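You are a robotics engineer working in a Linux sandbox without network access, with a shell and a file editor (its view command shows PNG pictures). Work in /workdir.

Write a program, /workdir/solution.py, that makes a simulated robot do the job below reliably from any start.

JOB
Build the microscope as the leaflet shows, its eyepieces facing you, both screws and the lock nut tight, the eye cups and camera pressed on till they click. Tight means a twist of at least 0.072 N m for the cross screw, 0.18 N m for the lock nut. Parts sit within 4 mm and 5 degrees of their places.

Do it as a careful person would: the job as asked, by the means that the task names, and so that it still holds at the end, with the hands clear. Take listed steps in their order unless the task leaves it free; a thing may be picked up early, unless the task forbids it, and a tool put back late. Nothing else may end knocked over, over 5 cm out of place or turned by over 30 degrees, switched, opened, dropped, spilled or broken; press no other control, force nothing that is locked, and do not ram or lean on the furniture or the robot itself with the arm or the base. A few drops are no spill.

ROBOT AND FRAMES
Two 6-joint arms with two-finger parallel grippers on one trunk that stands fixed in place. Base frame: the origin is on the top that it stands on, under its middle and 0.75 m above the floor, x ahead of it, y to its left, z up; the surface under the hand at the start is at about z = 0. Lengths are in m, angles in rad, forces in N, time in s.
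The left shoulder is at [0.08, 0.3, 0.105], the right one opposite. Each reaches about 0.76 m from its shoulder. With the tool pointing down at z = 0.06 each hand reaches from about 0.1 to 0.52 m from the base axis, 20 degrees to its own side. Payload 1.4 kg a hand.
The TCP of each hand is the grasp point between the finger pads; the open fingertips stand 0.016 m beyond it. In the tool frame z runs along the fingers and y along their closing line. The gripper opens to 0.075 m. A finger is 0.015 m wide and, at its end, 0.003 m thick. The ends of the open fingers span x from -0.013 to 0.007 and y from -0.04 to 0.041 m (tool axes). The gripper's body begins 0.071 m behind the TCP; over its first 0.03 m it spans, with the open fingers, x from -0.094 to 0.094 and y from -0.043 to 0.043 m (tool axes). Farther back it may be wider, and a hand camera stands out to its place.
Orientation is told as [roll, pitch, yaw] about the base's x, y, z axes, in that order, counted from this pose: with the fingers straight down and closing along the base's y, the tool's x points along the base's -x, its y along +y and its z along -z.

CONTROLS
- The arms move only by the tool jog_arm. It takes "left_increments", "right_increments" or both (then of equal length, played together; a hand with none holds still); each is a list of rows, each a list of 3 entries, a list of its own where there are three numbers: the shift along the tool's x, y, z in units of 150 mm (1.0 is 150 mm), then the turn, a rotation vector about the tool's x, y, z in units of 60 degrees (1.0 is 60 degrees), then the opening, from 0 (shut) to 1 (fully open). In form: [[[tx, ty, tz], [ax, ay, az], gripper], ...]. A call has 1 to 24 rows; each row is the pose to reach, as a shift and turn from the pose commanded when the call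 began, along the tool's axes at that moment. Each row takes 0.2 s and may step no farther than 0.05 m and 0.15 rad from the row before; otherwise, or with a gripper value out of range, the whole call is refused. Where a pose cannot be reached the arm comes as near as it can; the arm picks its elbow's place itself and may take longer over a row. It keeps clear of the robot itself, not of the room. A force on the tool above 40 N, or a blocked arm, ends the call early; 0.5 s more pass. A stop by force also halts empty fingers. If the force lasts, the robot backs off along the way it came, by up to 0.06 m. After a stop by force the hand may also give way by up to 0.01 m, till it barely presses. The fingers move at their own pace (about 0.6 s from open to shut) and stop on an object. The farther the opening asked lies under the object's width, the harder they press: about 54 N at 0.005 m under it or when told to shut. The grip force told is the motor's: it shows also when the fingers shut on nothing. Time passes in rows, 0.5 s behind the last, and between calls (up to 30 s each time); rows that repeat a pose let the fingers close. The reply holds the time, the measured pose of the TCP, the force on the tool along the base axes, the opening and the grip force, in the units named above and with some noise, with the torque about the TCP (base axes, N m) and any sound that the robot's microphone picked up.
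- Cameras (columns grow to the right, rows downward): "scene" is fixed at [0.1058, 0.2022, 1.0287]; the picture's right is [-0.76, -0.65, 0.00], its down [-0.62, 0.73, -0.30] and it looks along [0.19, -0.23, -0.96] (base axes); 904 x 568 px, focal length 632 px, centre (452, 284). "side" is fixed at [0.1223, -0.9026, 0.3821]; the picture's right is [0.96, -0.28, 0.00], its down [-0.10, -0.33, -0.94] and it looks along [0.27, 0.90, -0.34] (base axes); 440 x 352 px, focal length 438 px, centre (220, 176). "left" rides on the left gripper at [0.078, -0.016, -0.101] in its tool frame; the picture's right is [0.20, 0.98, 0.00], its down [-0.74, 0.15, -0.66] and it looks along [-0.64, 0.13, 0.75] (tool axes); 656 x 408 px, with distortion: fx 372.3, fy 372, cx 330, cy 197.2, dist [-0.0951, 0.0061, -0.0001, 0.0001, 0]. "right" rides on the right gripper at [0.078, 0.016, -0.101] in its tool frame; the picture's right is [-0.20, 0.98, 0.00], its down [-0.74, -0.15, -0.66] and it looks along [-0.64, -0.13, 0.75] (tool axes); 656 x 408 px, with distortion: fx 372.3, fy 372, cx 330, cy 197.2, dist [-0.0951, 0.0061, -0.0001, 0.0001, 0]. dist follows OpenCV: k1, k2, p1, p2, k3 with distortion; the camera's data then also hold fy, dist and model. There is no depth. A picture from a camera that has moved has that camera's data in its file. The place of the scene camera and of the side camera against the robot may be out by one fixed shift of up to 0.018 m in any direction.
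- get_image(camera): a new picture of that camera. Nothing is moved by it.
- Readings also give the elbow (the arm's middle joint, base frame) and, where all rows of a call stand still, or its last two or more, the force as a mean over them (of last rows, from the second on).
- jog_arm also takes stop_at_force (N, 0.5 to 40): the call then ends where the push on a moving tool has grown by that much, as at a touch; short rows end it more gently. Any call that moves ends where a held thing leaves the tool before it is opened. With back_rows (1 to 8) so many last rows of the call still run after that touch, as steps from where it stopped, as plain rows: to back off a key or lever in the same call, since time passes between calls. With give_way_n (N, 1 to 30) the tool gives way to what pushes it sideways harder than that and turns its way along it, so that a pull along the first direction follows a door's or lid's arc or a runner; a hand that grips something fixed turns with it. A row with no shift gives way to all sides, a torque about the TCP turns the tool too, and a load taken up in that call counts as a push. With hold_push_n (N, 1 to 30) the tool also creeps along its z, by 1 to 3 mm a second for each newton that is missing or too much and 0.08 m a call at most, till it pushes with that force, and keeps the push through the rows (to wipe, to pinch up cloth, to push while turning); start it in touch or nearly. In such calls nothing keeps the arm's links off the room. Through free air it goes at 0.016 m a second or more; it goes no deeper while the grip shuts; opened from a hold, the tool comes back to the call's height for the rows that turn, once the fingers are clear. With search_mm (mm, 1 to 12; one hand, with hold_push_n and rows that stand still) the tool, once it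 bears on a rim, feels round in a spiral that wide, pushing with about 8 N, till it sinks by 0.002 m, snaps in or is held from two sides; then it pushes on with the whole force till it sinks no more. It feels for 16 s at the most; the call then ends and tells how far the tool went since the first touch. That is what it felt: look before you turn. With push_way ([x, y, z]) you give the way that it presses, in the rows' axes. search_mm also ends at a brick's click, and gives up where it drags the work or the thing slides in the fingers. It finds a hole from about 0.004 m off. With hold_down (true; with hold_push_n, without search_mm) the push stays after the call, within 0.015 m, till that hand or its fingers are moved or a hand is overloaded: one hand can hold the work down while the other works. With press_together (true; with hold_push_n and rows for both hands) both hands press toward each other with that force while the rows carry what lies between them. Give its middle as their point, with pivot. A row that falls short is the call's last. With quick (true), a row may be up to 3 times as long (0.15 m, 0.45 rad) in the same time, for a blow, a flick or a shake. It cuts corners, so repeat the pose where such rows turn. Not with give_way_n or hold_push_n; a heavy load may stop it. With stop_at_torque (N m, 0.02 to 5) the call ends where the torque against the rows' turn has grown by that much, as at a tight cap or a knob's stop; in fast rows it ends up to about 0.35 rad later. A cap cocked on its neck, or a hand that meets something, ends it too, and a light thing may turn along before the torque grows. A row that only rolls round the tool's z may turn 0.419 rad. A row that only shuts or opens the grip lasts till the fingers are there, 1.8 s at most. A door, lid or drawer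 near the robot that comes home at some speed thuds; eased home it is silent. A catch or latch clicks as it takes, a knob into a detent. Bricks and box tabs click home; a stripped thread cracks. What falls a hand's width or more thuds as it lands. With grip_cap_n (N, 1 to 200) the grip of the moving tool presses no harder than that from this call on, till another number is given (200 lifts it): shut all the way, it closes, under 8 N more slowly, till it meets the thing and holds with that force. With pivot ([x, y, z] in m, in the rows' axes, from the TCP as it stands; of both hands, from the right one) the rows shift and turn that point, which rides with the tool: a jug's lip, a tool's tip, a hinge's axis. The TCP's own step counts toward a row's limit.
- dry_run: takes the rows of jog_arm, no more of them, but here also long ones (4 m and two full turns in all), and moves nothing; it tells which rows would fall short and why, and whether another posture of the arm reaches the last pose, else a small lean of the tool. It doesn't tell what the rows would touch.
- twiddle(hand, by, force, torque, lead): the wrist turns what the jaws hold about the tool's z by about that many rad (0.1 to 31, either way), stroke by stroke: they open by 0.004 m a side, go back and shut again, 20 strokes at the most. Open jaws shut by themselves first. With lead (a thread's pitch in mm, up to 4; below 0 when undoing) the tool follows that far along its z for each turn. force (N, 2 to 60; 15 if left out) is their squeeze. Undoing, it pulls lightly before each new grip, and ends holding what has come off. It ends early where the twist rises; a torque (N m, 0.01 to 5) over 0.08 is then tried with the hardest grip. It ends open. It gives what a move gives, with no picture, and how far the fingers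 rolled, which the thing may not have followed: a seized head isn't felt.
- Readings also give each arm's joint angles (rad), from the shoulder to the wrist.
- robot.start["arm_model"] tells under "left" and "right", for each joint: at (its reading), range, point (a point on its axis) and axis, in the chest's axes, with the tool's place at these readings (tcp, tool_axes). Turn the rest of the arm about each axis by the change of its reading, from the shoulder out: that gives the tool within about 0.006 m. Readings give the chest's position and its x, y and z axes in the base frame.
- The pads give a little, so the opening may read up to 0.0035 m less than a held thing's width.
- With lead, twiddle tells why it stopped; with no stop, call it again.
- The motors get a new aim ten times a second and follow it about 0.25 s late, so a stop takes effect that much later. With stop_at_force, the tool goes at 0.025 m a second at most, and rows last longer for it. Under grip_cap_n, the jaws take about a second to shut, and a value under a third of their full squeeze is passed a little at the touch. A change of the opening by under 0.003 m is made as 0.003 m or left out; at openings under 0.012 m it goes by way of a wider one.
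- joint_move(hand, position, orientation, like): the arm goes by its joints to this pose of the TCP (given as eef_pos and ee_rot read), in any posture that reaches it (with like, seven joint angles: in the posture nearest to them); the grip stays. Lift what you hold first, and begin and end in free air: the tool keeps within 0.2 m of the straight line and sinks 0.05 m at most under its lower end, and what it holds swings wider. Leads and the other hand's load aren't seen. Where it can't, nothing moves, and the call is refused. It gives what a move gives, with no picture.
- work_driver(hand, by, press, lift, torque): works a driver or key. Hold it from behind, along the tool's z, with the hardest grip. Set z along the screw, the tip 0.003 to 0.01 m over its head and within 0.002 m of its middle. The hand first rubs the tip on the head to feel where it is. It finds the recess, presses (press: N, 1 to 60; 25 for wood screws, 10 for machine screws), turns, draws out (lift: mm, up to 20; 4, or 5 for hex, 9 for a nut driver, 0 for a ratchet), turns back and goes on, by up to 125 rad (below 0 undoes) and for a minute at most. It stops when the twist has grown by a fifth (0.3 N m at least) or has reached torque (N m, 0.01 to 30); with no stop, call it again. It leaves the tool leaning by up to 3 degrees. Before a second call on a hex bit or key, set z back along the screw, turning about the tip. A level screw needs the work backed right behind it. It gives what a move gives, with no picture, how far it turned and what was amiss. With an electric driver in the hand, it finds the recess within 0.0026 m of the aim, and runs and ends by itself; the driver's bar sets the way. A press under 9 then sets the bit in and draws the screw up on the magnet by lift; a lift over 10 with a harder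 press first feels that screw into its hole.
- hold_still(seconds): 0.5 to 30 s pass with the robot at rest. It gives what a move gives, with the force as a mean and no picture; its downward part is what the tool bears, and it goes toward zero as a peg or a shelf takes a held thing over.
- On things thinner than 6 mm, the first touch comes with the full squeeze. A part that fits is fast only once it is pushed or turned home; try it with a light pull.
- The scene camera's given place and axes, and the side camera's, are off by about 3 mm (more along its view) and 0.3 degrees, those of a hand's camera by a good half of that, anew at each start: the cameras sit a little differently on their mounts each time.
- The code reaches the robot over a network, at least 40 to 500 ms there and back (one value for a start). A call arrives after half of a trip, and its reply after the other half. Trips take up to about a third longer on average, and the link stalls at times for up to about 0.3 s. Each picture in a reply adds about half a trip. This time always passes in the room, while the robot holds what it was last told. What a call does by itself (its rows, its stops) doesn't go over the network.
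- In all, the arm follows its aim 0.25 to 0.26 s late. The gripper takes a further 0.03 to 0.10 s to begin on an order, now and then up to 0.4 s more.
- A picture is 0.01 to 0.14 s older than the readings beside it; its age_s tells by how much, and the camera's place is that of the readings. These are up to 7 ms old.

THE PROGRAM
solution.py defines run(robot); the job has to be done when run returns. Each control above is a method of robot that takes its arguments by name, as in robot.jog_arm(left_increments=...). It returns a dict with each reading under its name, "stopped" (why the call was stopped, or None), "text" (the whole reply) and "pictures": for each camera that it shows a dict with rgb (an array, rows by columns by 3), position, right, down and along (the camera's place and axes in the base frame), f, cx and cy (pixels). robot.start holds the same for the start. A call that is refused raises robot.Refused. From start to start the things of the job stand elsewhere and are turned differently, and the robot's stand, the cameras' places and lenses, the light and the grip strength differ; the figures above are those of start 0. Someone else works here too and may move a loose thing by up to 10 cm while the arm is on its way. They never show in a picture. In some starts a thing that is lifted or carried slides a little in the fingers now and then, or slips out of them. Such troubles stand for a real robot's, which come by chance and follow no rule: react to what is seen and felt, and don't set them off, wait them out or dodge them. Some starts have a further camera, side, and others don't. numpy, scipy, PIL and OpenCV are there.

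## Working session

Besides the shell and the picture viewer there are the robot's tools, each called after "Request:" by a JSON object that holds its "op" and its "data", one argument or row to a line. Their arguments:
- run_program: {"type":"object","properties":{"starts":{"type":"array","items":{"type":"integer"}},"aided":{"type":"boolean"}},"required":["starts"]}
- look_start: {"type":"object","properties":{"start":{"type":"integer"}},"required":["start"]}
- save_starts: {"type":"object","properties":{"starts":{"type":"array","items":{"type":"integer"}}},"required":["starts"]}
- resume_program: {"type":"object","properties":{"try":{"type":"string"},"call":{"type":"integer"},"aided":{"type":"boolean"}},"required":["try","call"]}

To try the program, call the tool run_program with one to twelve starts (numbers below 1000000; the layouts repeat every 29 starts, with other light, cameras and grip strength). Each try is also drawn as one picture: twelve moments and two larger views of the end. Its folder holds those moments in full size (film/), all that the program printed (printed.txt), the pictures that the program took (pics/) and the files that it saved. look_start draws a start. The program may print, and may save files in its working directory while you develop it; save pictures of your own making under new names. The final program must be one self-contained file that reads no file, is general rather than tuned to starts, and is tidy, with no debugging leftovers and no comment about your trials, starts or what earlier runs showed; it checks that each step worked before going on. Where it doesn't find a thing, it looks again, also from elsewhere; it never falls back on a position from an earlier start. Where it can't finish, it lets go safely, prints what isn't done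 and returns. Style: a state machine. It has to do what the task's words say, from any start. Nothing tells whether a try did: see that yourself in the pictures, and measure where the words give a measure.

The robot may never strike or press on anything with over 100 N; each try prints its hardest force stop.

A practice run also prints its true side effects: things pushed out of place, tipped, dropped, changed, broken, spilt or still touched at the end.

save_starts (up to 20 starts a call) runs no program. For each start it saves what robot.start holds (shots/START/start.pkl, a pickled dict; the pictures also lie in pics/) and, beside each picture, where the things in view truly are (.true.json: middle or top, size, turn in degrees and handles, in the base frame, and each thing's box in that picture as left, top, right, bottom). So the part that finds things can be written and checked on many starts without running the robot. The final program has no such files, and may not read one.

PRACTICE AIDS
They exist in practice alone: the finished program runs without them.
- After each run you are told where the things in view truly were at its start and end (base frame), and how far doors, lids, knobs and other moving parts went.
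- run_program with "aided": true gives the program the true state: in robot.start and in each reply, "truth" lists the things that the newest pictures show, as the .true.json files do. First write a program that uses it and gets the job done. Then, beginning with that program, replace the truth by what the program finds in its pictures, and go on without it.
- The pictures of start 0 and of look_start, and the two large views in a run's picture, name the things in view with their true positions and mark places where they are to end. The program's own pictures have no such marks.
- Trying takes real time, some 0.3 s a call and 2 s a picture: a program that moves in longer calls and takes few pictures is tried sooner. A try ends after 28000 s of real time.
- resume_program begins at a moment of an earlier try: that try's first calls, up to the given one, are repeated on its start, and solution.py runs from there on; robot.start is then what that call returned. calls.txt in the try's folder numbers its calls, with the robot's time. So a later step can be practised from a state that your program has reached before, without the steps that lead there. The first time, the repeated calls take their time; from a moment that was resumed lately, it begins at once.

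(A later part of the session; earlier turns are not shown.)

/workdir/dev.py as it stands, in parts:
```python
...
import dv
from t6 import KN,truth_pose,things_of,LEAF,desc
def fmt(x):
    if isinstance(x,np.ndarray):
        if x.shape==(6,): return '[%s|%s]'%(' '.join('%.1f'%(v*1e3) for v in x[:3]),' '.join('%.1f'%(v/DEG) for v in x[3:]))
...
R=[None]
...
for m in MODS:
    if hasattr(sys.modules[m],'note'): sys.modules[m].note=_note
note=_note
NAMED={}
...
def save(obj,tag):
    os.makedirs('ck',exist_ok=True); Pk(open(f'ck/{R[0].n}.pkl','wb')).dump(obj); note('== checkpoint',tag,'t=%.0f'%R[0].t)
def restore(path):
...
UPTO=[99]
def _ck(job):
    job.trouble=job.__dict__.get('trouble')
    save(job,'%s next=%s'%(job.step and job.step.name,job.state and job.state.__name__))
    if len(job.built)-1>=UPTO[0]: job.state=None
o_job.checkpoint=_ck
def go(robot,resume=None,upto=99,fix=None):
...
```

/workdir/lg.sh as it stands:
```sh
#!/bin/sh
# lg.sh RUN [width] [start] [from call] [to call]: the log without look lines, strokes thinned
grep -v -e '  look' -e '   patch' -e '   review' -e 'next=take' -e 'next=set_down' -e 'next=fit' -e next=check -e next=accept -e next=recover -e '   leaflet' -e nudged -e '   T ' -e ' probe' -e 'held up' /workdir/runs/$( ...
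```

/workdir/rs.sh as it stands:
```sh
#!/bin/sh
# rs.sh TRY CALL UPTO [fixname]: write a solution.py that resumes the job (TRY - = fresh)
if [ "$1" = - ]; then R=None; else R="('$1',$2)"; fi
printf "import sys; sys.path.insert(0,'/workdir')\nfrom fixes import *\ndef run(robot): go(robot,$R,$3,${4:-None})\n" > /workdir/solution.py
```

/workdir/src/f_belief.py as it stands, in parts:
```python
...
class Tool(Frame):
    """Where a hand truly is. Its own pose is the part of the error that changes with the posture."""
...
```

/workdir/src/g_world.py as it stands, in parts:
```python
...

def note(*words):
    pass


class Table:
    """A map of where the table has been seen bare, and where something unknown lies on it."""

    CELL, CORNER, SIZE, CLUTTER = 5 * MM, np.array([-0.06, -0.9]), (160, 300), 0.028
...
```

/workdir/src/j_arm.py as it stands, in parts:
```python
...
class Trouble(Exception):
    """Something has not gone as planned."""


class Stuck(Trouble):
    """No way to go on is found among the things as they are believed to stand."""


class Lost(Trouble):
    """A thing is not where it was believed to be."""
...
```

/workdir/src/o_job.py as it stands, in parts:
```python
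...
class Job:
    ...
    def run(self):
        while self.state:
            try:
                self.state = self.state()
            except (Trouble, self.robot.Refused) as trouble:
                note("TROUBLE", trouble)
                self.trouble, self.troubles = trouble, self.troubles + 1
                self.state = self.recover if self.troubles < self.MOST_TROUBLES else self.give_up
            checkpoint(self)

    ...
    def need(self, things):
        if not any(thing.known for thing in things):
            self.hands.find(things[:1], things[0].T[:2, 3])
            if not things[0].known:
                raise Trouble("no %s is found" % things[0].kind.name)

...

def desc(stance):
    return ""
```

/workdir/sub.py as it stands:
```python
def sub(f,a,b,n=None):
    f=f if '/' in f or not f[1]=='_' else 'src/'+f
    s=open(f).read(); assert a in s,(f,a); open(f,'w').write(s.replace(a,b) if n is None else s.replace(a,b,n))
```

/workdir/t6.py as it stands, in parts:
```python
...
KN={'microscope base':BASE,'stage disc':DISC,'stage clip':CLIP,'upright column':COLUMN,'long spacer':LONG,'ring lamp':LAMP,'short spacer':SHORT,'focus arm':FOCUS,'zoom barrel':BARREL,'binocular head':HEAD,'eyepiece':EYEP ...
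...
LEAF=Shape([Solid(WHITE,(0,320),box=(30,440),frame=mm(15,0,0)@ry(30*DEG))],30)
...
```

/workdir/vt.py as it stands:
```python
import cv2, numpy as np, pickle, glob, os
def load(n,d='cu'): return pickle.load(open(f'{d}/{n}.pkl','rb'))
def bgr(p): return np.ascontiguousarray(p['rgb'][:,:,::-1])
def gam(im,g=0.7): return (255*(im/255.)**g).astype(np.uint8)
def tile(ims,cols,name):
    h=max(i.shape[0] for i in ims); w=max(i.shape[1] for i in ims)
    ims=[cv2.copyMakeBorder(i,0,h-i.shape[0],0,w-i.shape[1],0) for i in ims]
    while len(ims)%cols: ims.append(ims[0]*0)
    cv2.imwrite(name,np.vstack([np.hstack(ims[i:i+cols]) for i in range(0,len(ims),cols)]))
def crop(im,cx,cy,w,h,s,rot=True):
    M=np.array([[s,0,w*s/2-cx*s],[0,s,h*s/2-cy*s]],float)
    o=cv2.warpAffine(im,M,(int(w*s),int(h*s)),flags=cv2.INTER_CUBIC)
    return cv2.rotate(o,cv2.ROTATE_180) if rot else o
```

Request:
{"op": "resume_program", "data": {
  "try": "053_start1",
  "call": 1315,
  "aided": true
}}

```text
start 1: the program ran to its end; ended at 2512 s after 0 calls; force stops 0; side effects: mi head is still touched; picture: runs/054_start1/film.png
truly, at the start (base frame, m): microscope base middle [0.361, -0.376, 0.015], turned -92.0 degrees; stage disc middle [0.166, -0.244, 0.004], turned 85.0 degrees; stage clip middle [0.087, -0.442, 0.009], turned -126.0 degrees; stage clip middle [0.15, -0.45, 0.009], turned 165.0 degrees; upright column middle [0.607, -0.025, 0.089], turned -122.0 degrees; long spacer middle [0.137, -0.125, 0.035], turned 121.0 degrees; ring lamp middle [0.422, -0.201, 0.01], turned 177.0 degrees; short spacer middle [0.478, -0.041, 0.01], turned 79.0 degrees; focus arm middle [0.253, -0.194, 0.025], turned -179.0 degrees; zoom barrel middle [0.471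, -0.511, 0.051], turned 90.0 degrees; binocular head middle [0.546, -0.698, 0.031], turned 175.0 degrees; eyepiece middle [0.214, -0.631, 0.022], turned -93.0 degrees; eyepiece middle [0.41, -0.546, 0.022], turned -99.0 degrees; camera tube middle [0.3, -0.55, 0.021], turned 162.0 degrees; cross screw middle [0.517, -0.628, 0.004], turned 10.0 degrees; cross screw middle [0.31, -0.627, 0.004], turned 24.0 degrees
truly, at the end (base frame, m): microscope base middle [0.361, -0.376, 0.015], turned -92.0 degrees; stage disc middle [0.331, -0.375, 0.022], turned 80.0 degrees; stage clip middle [0.35, -0.342, 0.027], turned -119.0 degrees; stage clip middle [0.348, -0.409, 0.027], turned 116.0 degrees; upright column middle [0.421, -0.379, 0.107], turned 88.0 degrees; long spacer middle [0.421, -0.379, 0.061], turned 88.0 degrees; ring lamp middle [0.362, -0.377, 0.106], turned -92.0 degrees; short spacer middle [0.421, -0.379, 0.126], turned 88.0 degrees; focus arm middle [0.369, -0.377, 0.161], turned -92.0 degrees; zoom barrel middle [0.331, -0.377, 0.159], turned 88.0 degrees; binocular head middle [0.126, -0.202, 0.042], turned 59.0 degrees; eyepiece middle [0.177, -0.351, 0.014], turned -96.0 degrees; eyepiece middle [0.255, -0.592, 0.014], turned 73.0 degrees; camera tube middle [0.383, -0.389, 0.2], turned -53.0 degrees; cross screw middle [0.422, -0.346, 0.02], turned 85.0 degrees; lock nut middle [0.421, -0.379, 0.194], turned -102.0 degrees
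```

```bash
cd /workdir; ./lg.sh 54 220 1 | head -60
```

```text
1315 Traceback (most recent call last):
  File "/workdir/dev.py", line 89, in go
    job.run()
    ~~~~~~~^^
  File "/workdir/src/o_job.py", line 48, in run
    self.state = self.state()
                 ~~~~~~~~~~^^
  File "/workdir/src/o_job.py", line 133, in press
    Pressing(self.hands, step, thing).run()
    ~~~~~~~~^^^^^^^^^^^^^^^^^^^^^^^^^
  File "/workdir/src/l_fit.py", line 149, in __init__
    note("pressing", desc(stance), self.room(stance))
                     ^^^^
NameError: name 'desc' is not defined
```

```bash
cd /workdir; cat > e1.py <<'E'
from sub import sub
sub('o_job.py','''

def desc(stance):
    return ""
''','')
sub('g_world.py','''def note(*words):
    pass
''','''def note(*words):
    pass


def desc(stance):
    return ""
''')
sub('./dev.py','''    if hasattr(sys.modules[m],'note'): sys.modules[m].note=_note
''','''    if hasattr(sys.modules[m],'note'): sys.modules[m].note=_note; sys.modules[m].desc=desc
''')
sub('./dev.py','''from t6 import KN,truth_pose,things_of,LEAF,desc
''','''from t6 import KN,truth_pose,things_of,LEAF,desc
import resource
''')
sub('./dev.py','''    if len(job.built)-1>=UPTO[0]: job.state=None
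''','''    if len(job.built)-1>=UPTO[0] or R[0].n>3000: job.state=None
''')
sub('./dev.py',"""note('== checkpoint',tag,'t=%.0f'%R[0].t)""","""note('== checkpoint',tag,'t=%.0f cpu=%.0f'%(R[0].t,time.process_time()))""")
sub('j_arm.py','''    """Something has not gone as planned."""
''','''    """Something has not gone as planned."""

    weight = 1
''')
sub('j_arm.py','''    """No way to go on is found among the things as they are believed to stand."""
''','''    """No way to go on is found among the things as they are believed to stand."""

    weight = 4
''')
sub('o_job.py','self.troubles + 1\n','self.troubles + getattr(trouble, "weight", 1)\n')
sub('o_job.py','raise Trouble("no %s is found"','raise Stuck("no %s is found"')
E
python3 e1.py; python3 -c "import dev"; ./rs.sh - 0 99
```

```text
(no output)
```

Request:
{"op": "run_program", "data": {
  "starts": [1,2,3,7,23,4],
  "aided": true
}}

```text
start 1: the program ran to its end; ended at 1262 s after 639 calls; force stops 3, the hardest at 62 N; side effects: mi screw0 is still touched; picture: runs/055_start1/film.png
truly, at the start (base frame, m): microscope base middle [0.361, -0.376, 0.015], turned -92.0 degrees; stage disc middle [0.166, -0.244, 0.004], turned 85.0 degrees; stage clip middle [0.087, -0.442, 0.009], turned -126.0 degrees; stage clip middle [0.15, -0.45, 0.009], turned 165.0 degrees; upright column middle [0.607, -0.025, 0.089], turned -122.0 degrees; long spacer middle [0.137, -0.125, 0.035], turned 121.0 degrees; ring lamp middle [0.422, -0.201, 0.01], turned 177.0 degrees; short spacer middle [0.478, -0.041, 0.01], turned 79.0 degrees; focus arm middle [0.253, -0.194, 0.025], turned -179.0 degrees; zoom barrel middle [0.471, -0.511, 0.051], turned 90.0 degrees; binocular head middle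 [0.546, -0.698, 0.031], turned 175.0 degrees; eyepiece middle [0.214, -0.631, 0.022], turned -93.0 degrees; eyepiece middle [0.41, -0.546, 0.022], turned -99.0 degrees; camera tube middle [0.3, -0.55, 0.021], turned 162.0 degrees; cross screw middle [0.517, -0.628, 0.004], turned 10.0 degrees; cross screw middle [0.31, -0.627, 0.004], turned 24.0 degrees
truly, at the end (base frame, m): microscope base middle [0.361, -0.376, 0.015], turned -92.0 degrees; stage disc middle [0.332, -0.375, 0.022], turned 83.0 degrees; stage clip middle [0.347, -0.409, 0.027], turned 117.0 degrees; stage clip middle [0.35, -0.342, 0.027], turned -119.0 degrees; upright column middle [0.421, -0.379, 0.107], turned 88.0 degrees; long spacer middle [0.137, -0.125, 0.035], turned 121.0 degrees; ring lamp middle [0.422, -0.201, 0.01], turned 177.0 degrees; short spacer middle [0.478, -0.041, 0.01], turned 79.0 degrees; focus arm middle [0.253, -0.194, 0.025], turned -179.0 degrees; zoom barrel middle [0.426, -0.748, 0.051], turned 75.0 degrees; binocular head middle [0.546, -0.698, 0.031], turned 175.0 degrees; eyepiece middle [0.214, -0.631, 0.022], turned -93.0 degrees; eyepiece middle [0.41, -0.546, 0.022], turned -99.0 degrees; camera tube middle [0.3, -0.55, 0.021], turned 162.0 degrees; cross screw middle [0.175, -0.434, 0.054], turned -45.0 degrees; lock nut middle [0.208, -0.348, 0.009], turned 18.0 degrees
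Stopped because the right arm was stopped on its way.
Not done: the right screw, the long spacer, the ring lamp, the short spacer, the focus arm, the lock nut, the zoom barrel, the binocular head, the left eyepiece, the right eyepiece, the left eye cup, the right eye cup, the camera tube, the camera.

start 2: the program ran to its end; ended at 2998 s after 1710 calls; force stops 12, the hardest at 40 N; side effects: none; picture: runs/055_start2/film.png
truly, at the start (base frame, m): microscope base middle [0.368, -0.154, 0.015], turned -90.0 degrees; stage disc middle [0.139, -0.192, 0.004], turned 52.0 degrees; stage clip middle [0.283, -0.38, 0.009], turned 93.0 degrees; stage clip middle [0.242, -0.088, 0.009], turned 93.0 degrees; upright column middle [0.488, 0.021, 0.089], turned -89.0 degrees; long spacer middle [0.51, 0.161, 0.035], turned -71.0 degrees; ring lamp middle [0.401, 0.033, 0.01], turned -178.0 degrees; short spacer middle [0.38, 0.152, 0.01], turned -95.0 degrees; focus arm middle [0.282, 0.158, 0.025], turned 14.0 degrees; zoom barrel middle [0.473, -0.301, 0.051], turned -84.0 degrees; binocular head middle [0.498, -0.427, 0.031], turned -102.0 degrees; eyepiece middle [0.341, -0.317, 0.022], turned 136.0 degrees; eyepiece middle [0.373, -0.395, 0.022], turned -120.0 degrees; camera tube middle [0.24, -0.398, 0.021], turned 77.0 degrees; cross screw middle [0.234, -0.167, 0.004], turned 56.0 degrees; cross screw middle [0.184, -0.072, 0.004], turned 97.0 degrees
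truly, at the end (base frame, m): microscope base middle [0.371, -0.158, 0.015], turned -93.0 degrees; stage disc middle [0.341, -0.156, 0.022], turned 51.0 degrees; stage clip middle [0.36, -0.123, 0.027], turned -123.0 degrees; stage clip middle [0.357, -0.19, 0.027], turned 114.0 degrees; upright column middle [0.431, -0.161, 0.107], turned 87.0 degrees; long spacer middle [0.51, 0.161, 0.035], turned -71.0 degrees; ring lamp middle [0.401, 0.033, 0.01], turned -178.0 degrees; short spacer middle [0.38, 0.152, 0.01], turned -95.0 degrees; focus arm middle [0.282, 0.158, 0.025], turned 14.0 degrees; zoom barrel middle [0.473, -0.301, 0.051], turned -84.0 degrees; binocular head middle [0.498, -0.427, 0.031], turned -102.0 degrees; eyepiece middle [0.341, -0.317, 0.022], turned 136.0 degrees; eyepiece middle [0.373, -0.395, 0.022], turned -120.0 degrees; camera tube middle [0.24, -0.398, 0.021], turned 77.0 degrees; cross screw middle [0.234, -0.167, 0.004], turned 56.0 degrees; cross screw middle [0.433, -0.129, 0.021], turned -178.0 degrees
Stopped because the left screw does not get tight.
Not done: the left screw, the right screw, the long spacer, the ring lamp, the short spacer, the focus arm, the lock nut, the zoom barrel, the binocular head, the left eyepiece, the right eyepiece, the left eye cup, the right eye cup, the camera tube, the camera.

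start 3: the program ran to its end; ended at 1944 s after 922 calls; force stops 2, the hardest at 40 N; side effects: mi zoom on the floor; picture: runs/055_start3/film.png
truly, at the start (base frame, m): microscope base middle [0.388, -0.411, 0.015], turned -89.0 degrees; stage disc middle [0.17, -0.297, 0.004], turned 13.0 degrees; stage clip middle [0.16, -0.217, 0.009], turned -175.0 degrees; stage clip middle [0.248, -0.411, 0.009], turned -48.0 degrees; upright column middle [0.28, -0.13, 0.089], turned 171.0 degrees; long spacer middle [0.481, -0.148, 0.035], turned 158.0 degrees; ring lamp middle [0.392, -0.19, 0.01], turned 180.0 degrees; short spacer middle [0.307, -0.242, 0.01], turned 119.0 degrees; focus arm middle [0.366, -0.034, 0.025], turned 92.0 degrees; zoom barrel middle [0.451, -0.562, 0.051], turned 102.0 degrees; binocular head middle [0.459, -0.66, 0.031], turned -88.0 degrees; eyepiece middle [0.484, -0.263, 0.022], turned 35.0 degrees; eyepiece middle [0.244, -0.621, 0.022], turned 145.0 degrees; camera tube middle [0.329, -0.602, 0.021], turned 30.0 degrees; cross screw middle [0.309, -0.671, 0.004], turned -39.0 degrees; cross screw middle [0.377, -0.581, 0.004], turned 171.0 degrees
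truly, at the end (base frame, m): microscope base middle [0.388, -0.411, 0.015], turned -89.0 degrees; stage disc middle [0.358, -0.411, 0.022], turned 44.0 degrees; stage clip middle [0.376, -0.444, 0.027], turned 118.0 degrees; stage clip middle [0.375, -0.377, 0.027], turned -116.0 degrees; upright column middle [0.448, -0.41, 0.107], turned 91.0 degrees; long spacer middle [0.481, -0.148, 0.035], turned 158.0 degrees; ring lamp middle [0.392, -0.19, 0.01], turned 180.0 degrees; short spacer middle [0.307, -0.242, 0.01], turned 119.0 degrees; focus arm middle [0.366, -0.034, 0.025], turned 92.0 degrees; zoom barrel middle [0.401, -1.009, -0.721], turned 13.0 degrees; binocular head middle [0.459, -0.66, 0.031], turned -88.0 degrees; eyepiece middle [0.484, -0.263, 0.022], turned 35.0 degrees; eyepiece middle [0.083, -0.723, 0.014], turned -4.0 degrees; camera tube middle [0.313, -0.572, 0.021], turned -16.0 degrees; lock nut middle [0.537, -0.052, 0.009], turned 163.0 degrees; eye cup middle [0.191, -0.447, 0.008], turned 133.0 degrees
Stopped because there is no way to get at the right screw.
Not done: the right screw, the long spacer, the ring lamp, the short spacer, the focus arm, the lock nut, the zoom barrel, the binocular head, the left eyepiece, the right eyepiece, the left eye cup, the right eye cup, the camera tube, the camera.

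start 7: the program ran to its end; ended at 512 s after 245 calls; force stops 3, the hardest at 40 N; side effects: none; picture: runs/055_start7/film.png
truly, at the start (base frame, m): microscope base middle [0.399, -0.287, 0.015], turned -1.0 degrees; stage disc middle [0.187, -0.151, 0.004], turned -175.0 degrees; stage clip middle [0.263, -0.502, 0.009], turned 22.0 degrees; stage clip middle [0.264, -0.57, 0.009], turned 125.0 degrees; upright column middle [0.483, -0.125, 0.089], turned -108.0 degrees; long spacer middle [0.134, -0.029, 0.035], turned 86.0 degrees; ring lamp middle [0.491, 0.08, 0.01], turned -179.0 degrees; short spacer middle [0.625, 0.035, 0.01], turned 115.0 degrees; focus arm middle [0.326, -0.002, 0.025], turned -171.0 degrees; zoom barrel middle [0.483, -0.446, 0.051], turned 100.0 degrees; binocular head middle [0.428, -0.553, 0.031], turned 16.0 degrees; eyepiece middle [0.324, -0.133, 0.022], turned -114.0 degrees; eyepiece middle [0.335, -0.563, 0.022], turned 64.0 degrees; camera tube middle [0.279, -0.443, 0.021], turned 160.0 degrees; cross screw middle [0.217, -0.465, 0.004], turned 21.0 degrees; cross screw middle [0.426, -0.452, 0.004], turned -70.0 degrees
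truly, at the end (base frame, m): microscope base middle [0.4, -0.284, 0.015], turned -5.0 degrees; stage disc middle [0.187, -0.151, 0.004], turned -175.0 degrees; stage clip middle [0.263, -0.502, 0.009], turned 22.0 degrees; stage clip middle [0.264, -0.57, 0.009], turned 125.0 degrees; upright column middle [0.483, -0.125, 0.089], turned -108.0 degrees; long spacer middle [0.134, -0.029, 0.035], turned 86.0 degrees; ring lamp middle [0.491, 0.08, 0.01], turned -179.0 degrees; short spacer middle [0.625, 0.035, 0.01], turned 115.0 degrees; focus arm middle [0.326, -0.002, 0.025], turned -171.0 degrees; zoom barrel middle [0.483, -0.446, 0.051], turned 100.0 degrees; binocular head middle [0.428, -0.553, 0.031], turned 16.0 degrees; eyepiece middle [0.324, -0.133, 0.022], turned -114.0 degrees; eyepiece middle [0.335, -0.563, 0.022], turned 64.0 degrees; camera tube middle [0.279, -0.443, 0.021], turned 160.0 degrees; cross screw middle [0.217, -0.465, 0.004], turned 21.0 degrees; cross screw middle [0.426, -0.452, 0.004], turned -70.0 degrees
Stopped because the base is not in its place.
Not done: the stage disc, the left clip, the right clip, the column, the left screw, the right screw, the long spacer, the ring lamp, the short spacer, the focus arm, the lock nut, the zoom barrel, the binocular head, the left eyepiece, the right eyepiece, the left eye cup, the right eye cup, the camera tube, the camera.

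start 23: the program ran to its end; ended at 733 s after 413 calls; force stops 2, the hardest at 40 N; side effects: none; picture: runs/055_start23/film.png
truly, at the start (base frame, m): microscope base middle [0.392, -0.076, 0.015], turned 87.0 degrees; stage disc middle [0.161, -0.093, 0.004], turned 43.0 degrees; stage clip middle [0.417, 0.111, 0.009], turned 86.0 degrees; stage clip middle [0.145, -0.158, 0.009], turned -178.0 degrees; upright column middle [0.589, 0.196, 0.089], turned -180.0 degrees; long spacer middle [0.529, 0.317, 0.035], turned 148.0 degrees; ring lamp middle [0.31, 0.122, 0.01], turned 176.0 degrees; short spacer middle [0.498, 0.149, 0.01], turned -169.0 degrees; focus arm middle [0.302, 0.264, 0.025], turned -87.0 degrees; zoom barrel middle [0.464, -0.221, 0.051], turned -118.0 degrees; binocular head middle [0.579, -0.42, 0.031], turned 89.0 degrees; eyepiece middle [0.431, -0.394, 0.022], turned 89.0 degrees; eyepiece middle [0.285, -0.29, 0.022], turned -64.0 degrees; camera tube middle [0.225, -0.337, 0.021], turned -64.0 degrees; lock nut middle [0.14, 0.086, 0.009], turned 56.0 degrees; eye cup middle [0.165, -0.263, 0.008], turned 173.0 degrees
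truly, at the end (base frame, m): microscope base middle [0.392, -0.076, 0.015], turned 88.0 degrees; stage disc middle [0.161, -0.093, 0.004], turned 43.0 degrees; stage clip middle [0.417, 0.111, 0.009], turned 86.0 degrees; stage clip middle [0.145, -0.158, 0.009], turned -178.0 degrees; upright column middle [0.589, 0.196, 0.089], turned -180.0 degrees; long spacer middle [0.529, 0.317, 0.035], turned 148.0 degrees; ring lamp middle [0.31, 0.122, 0.01], turned 176.0 degrees; short spacer middle [0.498, 0.149, 0.01], turned -169.0 degrees; focus arm middle [0.302, 0.264, 0.025], turned -87.0 degrees; zoom barrel middle [0.401, -0.208, 0.051], turned -114.0 degrees; binocular head middle [0.579, -0.42, 0.031], turned 89.0 degrees; eyepiece middle [0.431, -0.394, 0.022], turned 89.0 degrees; eyepiece middle [0.285, -0.29, 0.022], turned -64.0 degrees; camera tube middle [0.225, -0.337, 0.021], turned -64.0 degrees; cross screw middle [0.219, 0.007, 0.003], turned -65.0 degrees; lock nut middle [0.14, 0.086, 0.009], turned 56.0 degrees
Stopped because there is no way to get at the stage disc.
Not done: the stage disc, the left clip, the right clip, the column, the left screw, the right screw, the long spacer, the ring lamp, the short spacer, the focus arm, the lock nut, the zoom barrel, the binocular head, the left eyepiece, the right eyepiece, the left eye cup, the right eye cup, the camera tube, the camera.

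start 4: the program ran to its end; ended at 2430 s after 1286 calls; force stops 0; side effects: none; picture: runs/055_start4/film.png
truly, at the start (base frame, m): microscope base middle [0.365, -0.095, 0.015], turned -91.0 degrees; stage disc middle [0.155, 0.11, 0.004], turned 94.0 degrees; stage clip middle [0.193, 0.0, 0.009], turned -21.0 degrees; stage clip middle [0.145, -0.111, 0.009], turned 16.0 degrees; upright column middle [0.489, 0.126, 0.089], turned 88.0 degrees; long spacer middle [0.64, 0.157, 0.035], turned 70.0 degrees; ring lamp middle [0.372, 0.089, 0.01], turned 176.0 degrees; short spacer middle [0.36, 0.221, 0.01], turned 125.0 degrees; focus arm middle [0.264, 0.225, 0.025], turned 178.0 degrees; zoom barrel middle [0.422, -0.247, 0.051], turned -51.0 degrees; binocular head middle [0.517, -0.391, 0.031], turned -51.0 degrees; eyepiece middle [0.218, -0.065, 0.022], turned 22.0 degrees; eyepiece middle [0.153, -0.228, 0.022], turned 8.0 degrees; camera tube middle [0.362, -0.33, 0.021], turned 101.0 degrees; cross screw middle [0.242, 0.019, 0.004], turned 48.0 degrees; cross screw middle [0.311, -0.277, 0.004], turned 161.0 degrees
truly, at the end (base frame, m): microscope base middle [0.37, -0.095, 0.015], turned -94.0 degrees; stage disc middle [0.34, -0.093, 0.022], turned 59.0 degrees; stage clip middle [0.359, -0.061, 0.027], turned -122.0 degrees; stage clip middle [0.355, -0.128, 0.027], turned 113.0 degrees; upright column middle [0.43, -0.1, 0.107], turned 86.0 degrees; long spacer middle [0.43, -0.1, 0.061], turned -94.0 degrees; ring lamp middle [0.372, 0.089, 0.01], turned 176.0 degrees; short spacer middle [0.36, 0.221, 0.01], turned 125.0 degrees; focus arm middle [0.264, 0.225, 0.025], turned 178.0 degrees; zoom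 barrel middle [0.626, -0.439, 0.051], turned -67.0 degrees; binocular head middle [0.517, -0.391, 0.031], turned -51.0 degrees; eyepiece middle [0.218, -0.065, 0.022], turned 22.0 degrees; eyepiece middle [0.153, -0.228, 0.022], turned 8.0 degrees; camera tube middle [0.362, -0.33, 0.021], turned 101.0 degrees; cross screw middle [0.432, -0.067, 0.02], turned 111.0 degrees; lock nut middle [0.113, -0.051, 0.009], turned -58.0 degrees
Stopped because the right arm does not reach.
Not done: the long spacer, the ring lamp, the short spacer, the focus arm, the lock nut, the zoom barrel, the binocular head, the left eyepiece, the right eyepiece, the left eye cup, the right eye cup, the camera tube, the camera.
```

```bash
cd /workdir; for s in 1 2 3 4 7 23; do echo "--- $s"; grep -e TROUBLE -e Error runs/055_start$s/log.txt | cut -c1-90 | awk '{k=$0; sub(/^[0-9]+ /,"",k); if(k!=p) print; p=k}'; tail -1 runs/055_start$s/log.txt; done; ./lg.sh 55 170 1 200 | head -90
```

```text
--- 1
28 TROUBLE the right arm was stopped on its way
62 TROUBLE the stage clip is not in its place
66 TROUBLE the right arm was stopped on its way
190 TROUBLE the left screw does not go in
261 TROUBLE the screw is not in its place
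564 TROUBLE the right screw does not go in
606 TROUBLE the right screw has slid in the fingers
631 TROUBLE the right arm does not reach
632 TROUBLE the right arm was stopped on its way
639 == checkpoint right screw next=None t=1262 cpu=144
--- 2
401 TROUBLE the left screw does not get tight
1710 == checkpoint left screw next=None t=2998 cpu=128
--- 3
172 TROUBLE the screw is not in its place
189 TROUBLE the left screw does not go in
221 TROUBLE the screw has moved
234 TROUBLE the screw is not in its place
269 TROUBLE the screw has moved
282 TROUBLE the screw is not in its place
514 TROUBLE there is no way to get at the right screw
922 == checkpoint right screw next=None t=1944 cpu=168
--- 4
380 TROUBLE the left screw does not get tight
928 TROUBLE the right screw does not go in
1282 TROUBLE the long spacer has slid in the fingers
1282 TROUBLE the right arm does not reach
1286 == checkpoint long spacer next=None t=2430 cpu=143
--- 7
73 TROUBLE the base is not in its place
245 == checkpoint stage disc next=None t=511 cpu=35
--- 23
60 TROUBLE the base is not in its place
411 TROUBLE there is no way to get at the stage disc
413 == checkpoint stage disc next=None t=733 cpu=62
201 == left screw next=plan t=347 cpu=49
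201 swing 48 60
201 errand left screw screw True r c0.7 l39 w9 h-30 z25 r c2.3 l39 w9 h-92^ z25 b1.5 [0.428 -0.35]
213 grip screw 0.0076 [0.0 0.1 0.6|-0.2 -0.2 -0.5]
218   sought screw None 0 [0.0 0.0 0.0|0.0 0.0 0.0]
218 load screw 0 [-0.0 -0.0 -0.6|0.0 0.2 0.0]
218 TROUBLE the left screw does not go in
221   sought screw None 0.7288 [6.4 0.3 6.5|0.2 -23.0 0.2]
221 load screw 0.7559 [-1.7 -0.2 -2.1|0.4 22.9 0.0]
223    ! stopped in row 1 (right hand): the force on the tool passed its limit at 62 N (the readings are from after the stop)
225 put screw [7.2 -3.5 2.4|-1.1 -21.8 0.7]
229 == left screw next=plan t=403 cpu=56
229 swing 48 60
229 errand left screw screw False r c0.6 l72 w9 h-32 z17 r c0.7 l72 w9 h-0 z17 [0.29 -0.715]
237 grip screw 0.0076 [0.1 -0.1 0.8|-0.4 0.1 0.3]
240   sought screw None 0.8887 [3.3 -0.1 -7.0|-0.1 12.6 -0.0]
240 load screw 0.8897 [-2.0 0.0 7.3|-0.1 -12.3 -0.2]
243 put screw [1.5 -1.2 0.6|-0.4 0.3 0.2]
247 == left screw next=plan t=429 cpu=63
247 swing 48 60
247 errand left screw screw True r c0.8 l51 w9 h5^ z23 r c2.2 l51 w9 h-47 z23 b1.3 [0.428 -0.35]
259 grip screw 0 [6.2 0.2 -2.8|0.4 1.9 -0.6]
261 TROUBLE the screw is not in its place
263 == left screw next=plan t=455 cpu=68
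263 errand left screw screw True r c0.8 l51 w9 h-3^ z23 r c2.2 l51 w9 h-47 z23 b1.3 [0.428 -0.35]
273 grip screw 0.0076 [0.2 1.4 0.0|0.3 -0.0 0.0]
278 load screw 0.8527 [-0.2 0.1 0.0|-0.1 0.0 0.0]
285 hover [-0.1 -0.1 17.6|0.2 0.1 0.2] [0.6 0.5 0.3|0.5 0.5 0.5] [-0.6 -0.6 0.3]
287   sought screw None 0 [0.0 0.0 0.0|0.0 0.0 0.0]
287 held thing not seen 0
287 seen [-0.4 0.4 -7.4|0.1 -0.0 0.3] [0.1 0 1.2]
289   sought screw None 0 [0.0 0.0 0.0|0.0 0.0 0.0]
289 held thing not seen 0
289 home [0.7 0.8 7.6|0.2 -0.4 0.2] [0.7 0.7 2.8]
293 result 0.6501 13.93 [-0.3 0.1 3.9|-0.2 -0.0 0.0] [1.2 1.1 0.5|1.9 1.9 0.1]
293 == left screw next=turn t=496 cpu=74
303   stroke 5 0.0076 52.7 [-5.9 -0.2 0.9] [-0.04 0.01 0.07] [0.8 -0.8 0.2|0.0 0.1 -0.1] [0.243 -0.381 0.49] [4.8 1.7 -0.8] 7
333   stroke 3.24 0.0076 53.1 [-6.7 -2.9 -1.4] [-0.01 -0.02 0.07] [0.2 -0.5 0.3|0.1 -0.1 0.0] [0.364 0.132 -0.459] [3.3 2.9 0.1] 7
363   stroke 1.48 0.0076 53.2 [-5 -2 -0.4] [-0.06 0.03 0.07] [-0.5 -0.7 0.1|-0.1 -0.4 0.0] [-0.317 -0.105 -0.785] [2.5 2.6 0.5] 7
401   stroke -0.28 0.0076 52.6 [-5.6 -3.8 0.6] [0.01 -0.01 0.02] [-1.7 -0.9 -0.0|-0.5 -0.5 0.0] [0.766 0.108 -1.79] [5.1 2.2 0.5] 7
402    ! stopped in row 8 (right hand): the torque grew by the amount asked
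404    ! stopped in row 4 (right hand): the torque grew by the amount asked
410 == right screw next=plan t=800 cpu=77
410 swing 24 40
410 errand right screw screw False l c0.8 l95 w9 h32 z20 l c0.8 l95 w9 h-90 z20 [0.355 -0.075]
424 grip screw 0.0174 [0.8 -2.6 -3.0|0.6 1.0 -0.1]
425    ! stopped in row 1 (left hand): the force on the tool passed its limit at 40 N (the readings are from after the stop)
426 TROUBLE the screw is not in its place
448 == right screw next=plan t=890 cpu=89
448 swing 24 40
448 errand right screw screw False r c2.6 l0 w19 h-3 z11 r c2.7 l0 w19 h0 z11 [0.49 -0.27]
461 grip screw 0 [0.3 -2.0 1.0|0.6 -0.3 0.2]
463 TROUBLE the screw is not in its place
507 == right screw next=plan t=1031 cpu=108
507 swing 24 40
507 errand right screw zoom barrel False r c0.3 l39 w58 h-30 z82 r c0.4 l39 w58 h-45 z82 [0.43 -0.75]
518 grip zoom barrel 0.0571 [-0.8 0.2 0.6|-0.1 0.2 -0.2]
521 load zoom barrel 0.8375 [1.0 0.1 -0.8|0.0 -0.1 -0.0]
523 put zoom barrel [1.9 0.4 0.4|0.1 0.2 0.2]
527 == right screw next=plan t=1065 cpu=116
527 swing 24 40
527 errand right screw screw False r c2.7 l27 w19 h-74 z11 r c3.1 l27 w19 h-93 z11 [0.45 -0.495]
540 grip screw 0.0182 [0.3 0.1 -0.1|0.1 -0.4 0.4]
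543   sought screw 0.548 0.8696 [5.0 10.3 -0.5|1.5 -0.1 13.2]
543 load screw 0.8067 [-4.0 -0.1 8.9|0.0 -13.2 0.1]
546 put screw [1.4 -0.1 -1.3|-0.1 -0.2 0.6]
550 == right screw next=plan t=1104 cpu=122
550 errand right screw screw True r c1.1 l39 w9 h-0 z25 r c2.3 l39 w9 h43^ z25 b1.5 [0.426 -0.415]
560 grip screw 0.0076 [-0.3 -0.1 0.4|-0.3 -0.0 -0.2]
564   sought screw None 0 [0.0 0.0 0.0|0.0 0.0 0.0]
564 load screw 0 [0.3 -0.0 -0.4|0.0 0.0 0.0]
564 TROUBLE the right screw does not go in
567 load screw 0.8888 [0.1 -0.0 -0.5|0.0 -0.0 0.0]
568 put screw [0.1 -1.0 -1.5|-0.2 -0.0 0.0]
572 == right screw next=plan t=1146 cpu=127
572 errand right screw screw False r c0.6 l72 w9 h0 z17 r c0.7 l72 w9 h60 z17 [0.195 -0.43]
582 grip screw 0.0076 [0.6 -0.0 0.3|0.0 -0.3 0.1]
585   sought screw None 0.8177 [6.8 0.3 -3.4|0.2 -9.7 0.2]
585 load screw 0.9361 [-5.1 -0.2 4.6|0.2 8.9 0.1]
588 put screw [0.8 -0.3 -1.0|-0.4 -0.4 0.0]
592 == right screw next=plan t=1172 cpu=131
592 errand right screw screw True r c0.8 l51 w9 h60^ z23 r c2.3 l51 w9 h43 z23 b1.3 [0.425 -0.415]
602 grip screw 0.0076 [0.9 0.4 -0.1|-0.2 0.4 0.3]
606   sought screw 0.4789 0.8487 [6.0 0.4 -2.0|0.5 -13.9 0.2]
606 load screw 0.8297 [3.0 0.3 3.9|-0.8 -14.5 0.4]
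606 TROUBLE the right screw has slid in the fingers
609 load screw 0.9094 [3.1 0.3 3.7|-0.8 -14.4 0.5]
610 put screw [-16.2 -0.8 -0.8|0.3 2.2 -0.5]
613    ! right hand out of reach, approached as far as the arm can: row 4 (row 4: joint 4 at its end (1 is at the shoulder); short by 0.003 m and 0.0 rad)
614 == right screw next=plan t=1214 cpu=134
```

```bash
cd /workdir; ./lg.sh 55 200 1 0 200 | grep -v -e '==' -e hover -e seen -e 'put ' | head -50; python3 ov.py 55_1 218 221 240 278 564 567 585 606 -s 2 -k screw -c 0,0,170,150
```

```text
27 errand stage disc stage disc True r c0.9 l10 w60 h105^ z20 r c1.1 l10 w60 h163^ z20 b0.4 [0.338 -0.376]
28    ! right hand out of reach, approached as far as the arm can: row 18 (row 18: the arm would meet the robot's body; short by 0.014 m and 0.0 rad)
28 TROUBLE the right arm was stopped on its way
28 errand stage disc stage disc True r c0.7 l0 w60 h-2 z20 r c1.1 l0 w60 h-78 z20 b0.5 [0.338 -0.376]
35 grip stage disc 0.0577 [0.1 -0.4 0.2|0.2 0.6 0.0]
38 load stage disc 0.931 [-0.7 -0.2 -0.3|0.1 -0.3 0.0]
52 home [0.7 0.3 0.1|-0.3 -0.2 0.0] [-2.6 0.1 -0.4]
56 result 0.7662 101.9 [-0.9 -1.1 1.6|2.4 -0.2 0.0] [0.2 0.3 0.4|0.7 0.8 0.1]
58   sought stage disc 0.1293 0.9344 [2.4 -4.6 -0.3|1.0 1.0 -0.0]
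58 result 0.7089 104.5 [1.7 -6.2 1.4|3.2 0.8 0.0] [0.3 0.5 0.3|0.4 0.4 0.1]
58 errand left clip stage clip True r c0.5 l10 w12 h164^ z20 r c1.3 l10 w12 h-119^ z20 b0.8 [0.363 -0.333]
62 TROUBLE the stage clip is not in its place
65 errand left clip stage clip True r c0.5 l10 w12 h54^ z20 r c1.3 l10 w12 h60^ z20 b0.7 [0.362 -0.332]
66    ! right hand out of reach, approached as far as the arm can: row 7 (row 7: the arm would meet the robot's body; short by 0.011 m and 0.07 rad)
66 TROUBLE the right arm was stopped on its way
66 errand left clip stage clip True r c0.5 l0 w12 h162 z20 r c1.4 l0 w12 h-64 z20 b0.9 [0.362 -0.332]
74 grip stage clip 0.0109 [-0.0 0.2 0.2|-0.0 0.1 -0.3]
78 load stage clip 0.6003 [-0.2 -0.0 -0.2|0.1 -0.1 -0.1]
89 home [0.2 -0.5 0.1|0.4 -0.1 0.5] [-2.5 0.6 3.8]
94 result 0.7712 97.79 [0.2 -0.2 0.2|0.3 -0.0 0.1] [0.5 0.3 0.6|0.9 1.4 0.5]
94 errand right clip stage clip True r c0.8 l20 w12 h174^ z25 r c1.5 l20 w12 h55^ z25 b0.6 [0.359 -0.425]
103 grip stage clip 0.0104 [-0.1 -0.2 0.7|0.2 -0.1 -0.6]
107 load stage clip 0.702 [0.2 -0.1 -0.8|0.2 0.3 -0.1]
116 home [-0.1 0.0 0.3|-0.9 -0.9 0.4] [-2.4 3.7 1.4]
121 result 0.9002 86.92 [0.1 -0.2 -0.0|-0.4 0.4 1.2] [0.3 0.3 1.1|0.8 0.9 0.5]
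121 errand column column False r c0.6 l64 w20 h58 z82 r c0.8 l64 w20 h90 z82 [0.525 -0.115]
132 grip column 0.0196 [0.8 0.0 -0.2|0.0 0.2 0.0]
135 load column 0.7959 [-0.8 -0.2 0.2|-0.1 -0.3 0.0]
141 errand column column True r c1.0 l33 w20 h92^ z86 r c1.1 l33 w20 h-92^ z86 b0.4 [0.426 -0.382]
152 grip column 0.0196 [-1.3 -0.1 1.1|0.3 0.4 -0.2]
156 load column 0.9226 [1.2 0.1 -1.2|-0.4 -0.2 0.3]
168 home [-0.1 0.4 0.4|-0.0 -0.5 0.0] [3.1 1.5 2]
172 result 0.9038 132.3 [-0.2 0.1 -0.4|-0.1 0.2 -0.0] [0.3 0.2 0.5|0.1 0.2 0.2]
175 result 0.7362 212.6 [-0.2 0.2 -0.3|-0.1 0.0 0.1] [0.2 0.2 0.2|0.1 0.1 0.1]
175 swing 48 60
175 errand left screw screw True r c0.9 l39 w9 h28 z25 r c2.3 l39 w9 h-77^ z25 b1.5 [0.428 -0.35]
185 grip screw 0.0076 [-0.6 0.0 0.7|-0.0 0.1 -0.1]
190   sought screw None 0 [0.0 0.0 0.0|0.0 0.0 0.0]
190 load screw 0 [0.6 -0.0 -0.7|0.0 -0.1 0.0]
190 TROUBLE the left screw does not go in
193   sought screw 0.4462 0.5972 [-1.5 0.1 -3.5|0.0 24.6 0.0]
193 load screw 0.6883 [7.1 -0.0 6.4|-0.0 -25.1 -0.0]
218 base:111/0.87 colum:112/0.82 clip:95/0.81 disc:90/0.14 clip:17/0.94 arm:11/0.30
221 eyepi:65/0.83 head:54/0.77 camer:14/0.21
240 barre:129/0.91 camer:114/0.75 eyepi:98/0.69 eyepi:27/0.74
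278 base:149/0.77 colum:147/0.72 clip:117/0.82 barre:96/0.89 eyepi:69/0.91 clip:66/0.76 camer:63/0.75 tube:40/0.79 disc:37/0.72 cup:33/0.89 head:27/0.42 screw:12/0.85
564 base:181/0.93 colum:132/0.94 eyepi:95/0.59 clip:92/0.68 disc:90/0.13 nut:46/0.76 arm:27/0.40 clip:14/0.97
567 base:93/0.82 head:194/0.67 colum:112/0.72 cup:109/0.62 eyepi:88/0.74 clip:13/0.75 screw:6/0.89
  nudged long spacer 0.4428 0.9068 [0.3 -0.6 -0.2|0.0 0.0 -10.5]
585 base:195/0.83 block:190/0.59 space:102/0.91 colum:87/0.73 clip:60/0.85 arm:52/0.65 cup:34/0.92 nut:25/0.86 disc:14/0.69
606 base:156/0.80 lamp:247/0.74 colum:148/0.74 clip:76/0.88 clip:56/0.92 disc:37/0.66 space:30/0.85 screw:15/0.48 screw:11/0.83
```

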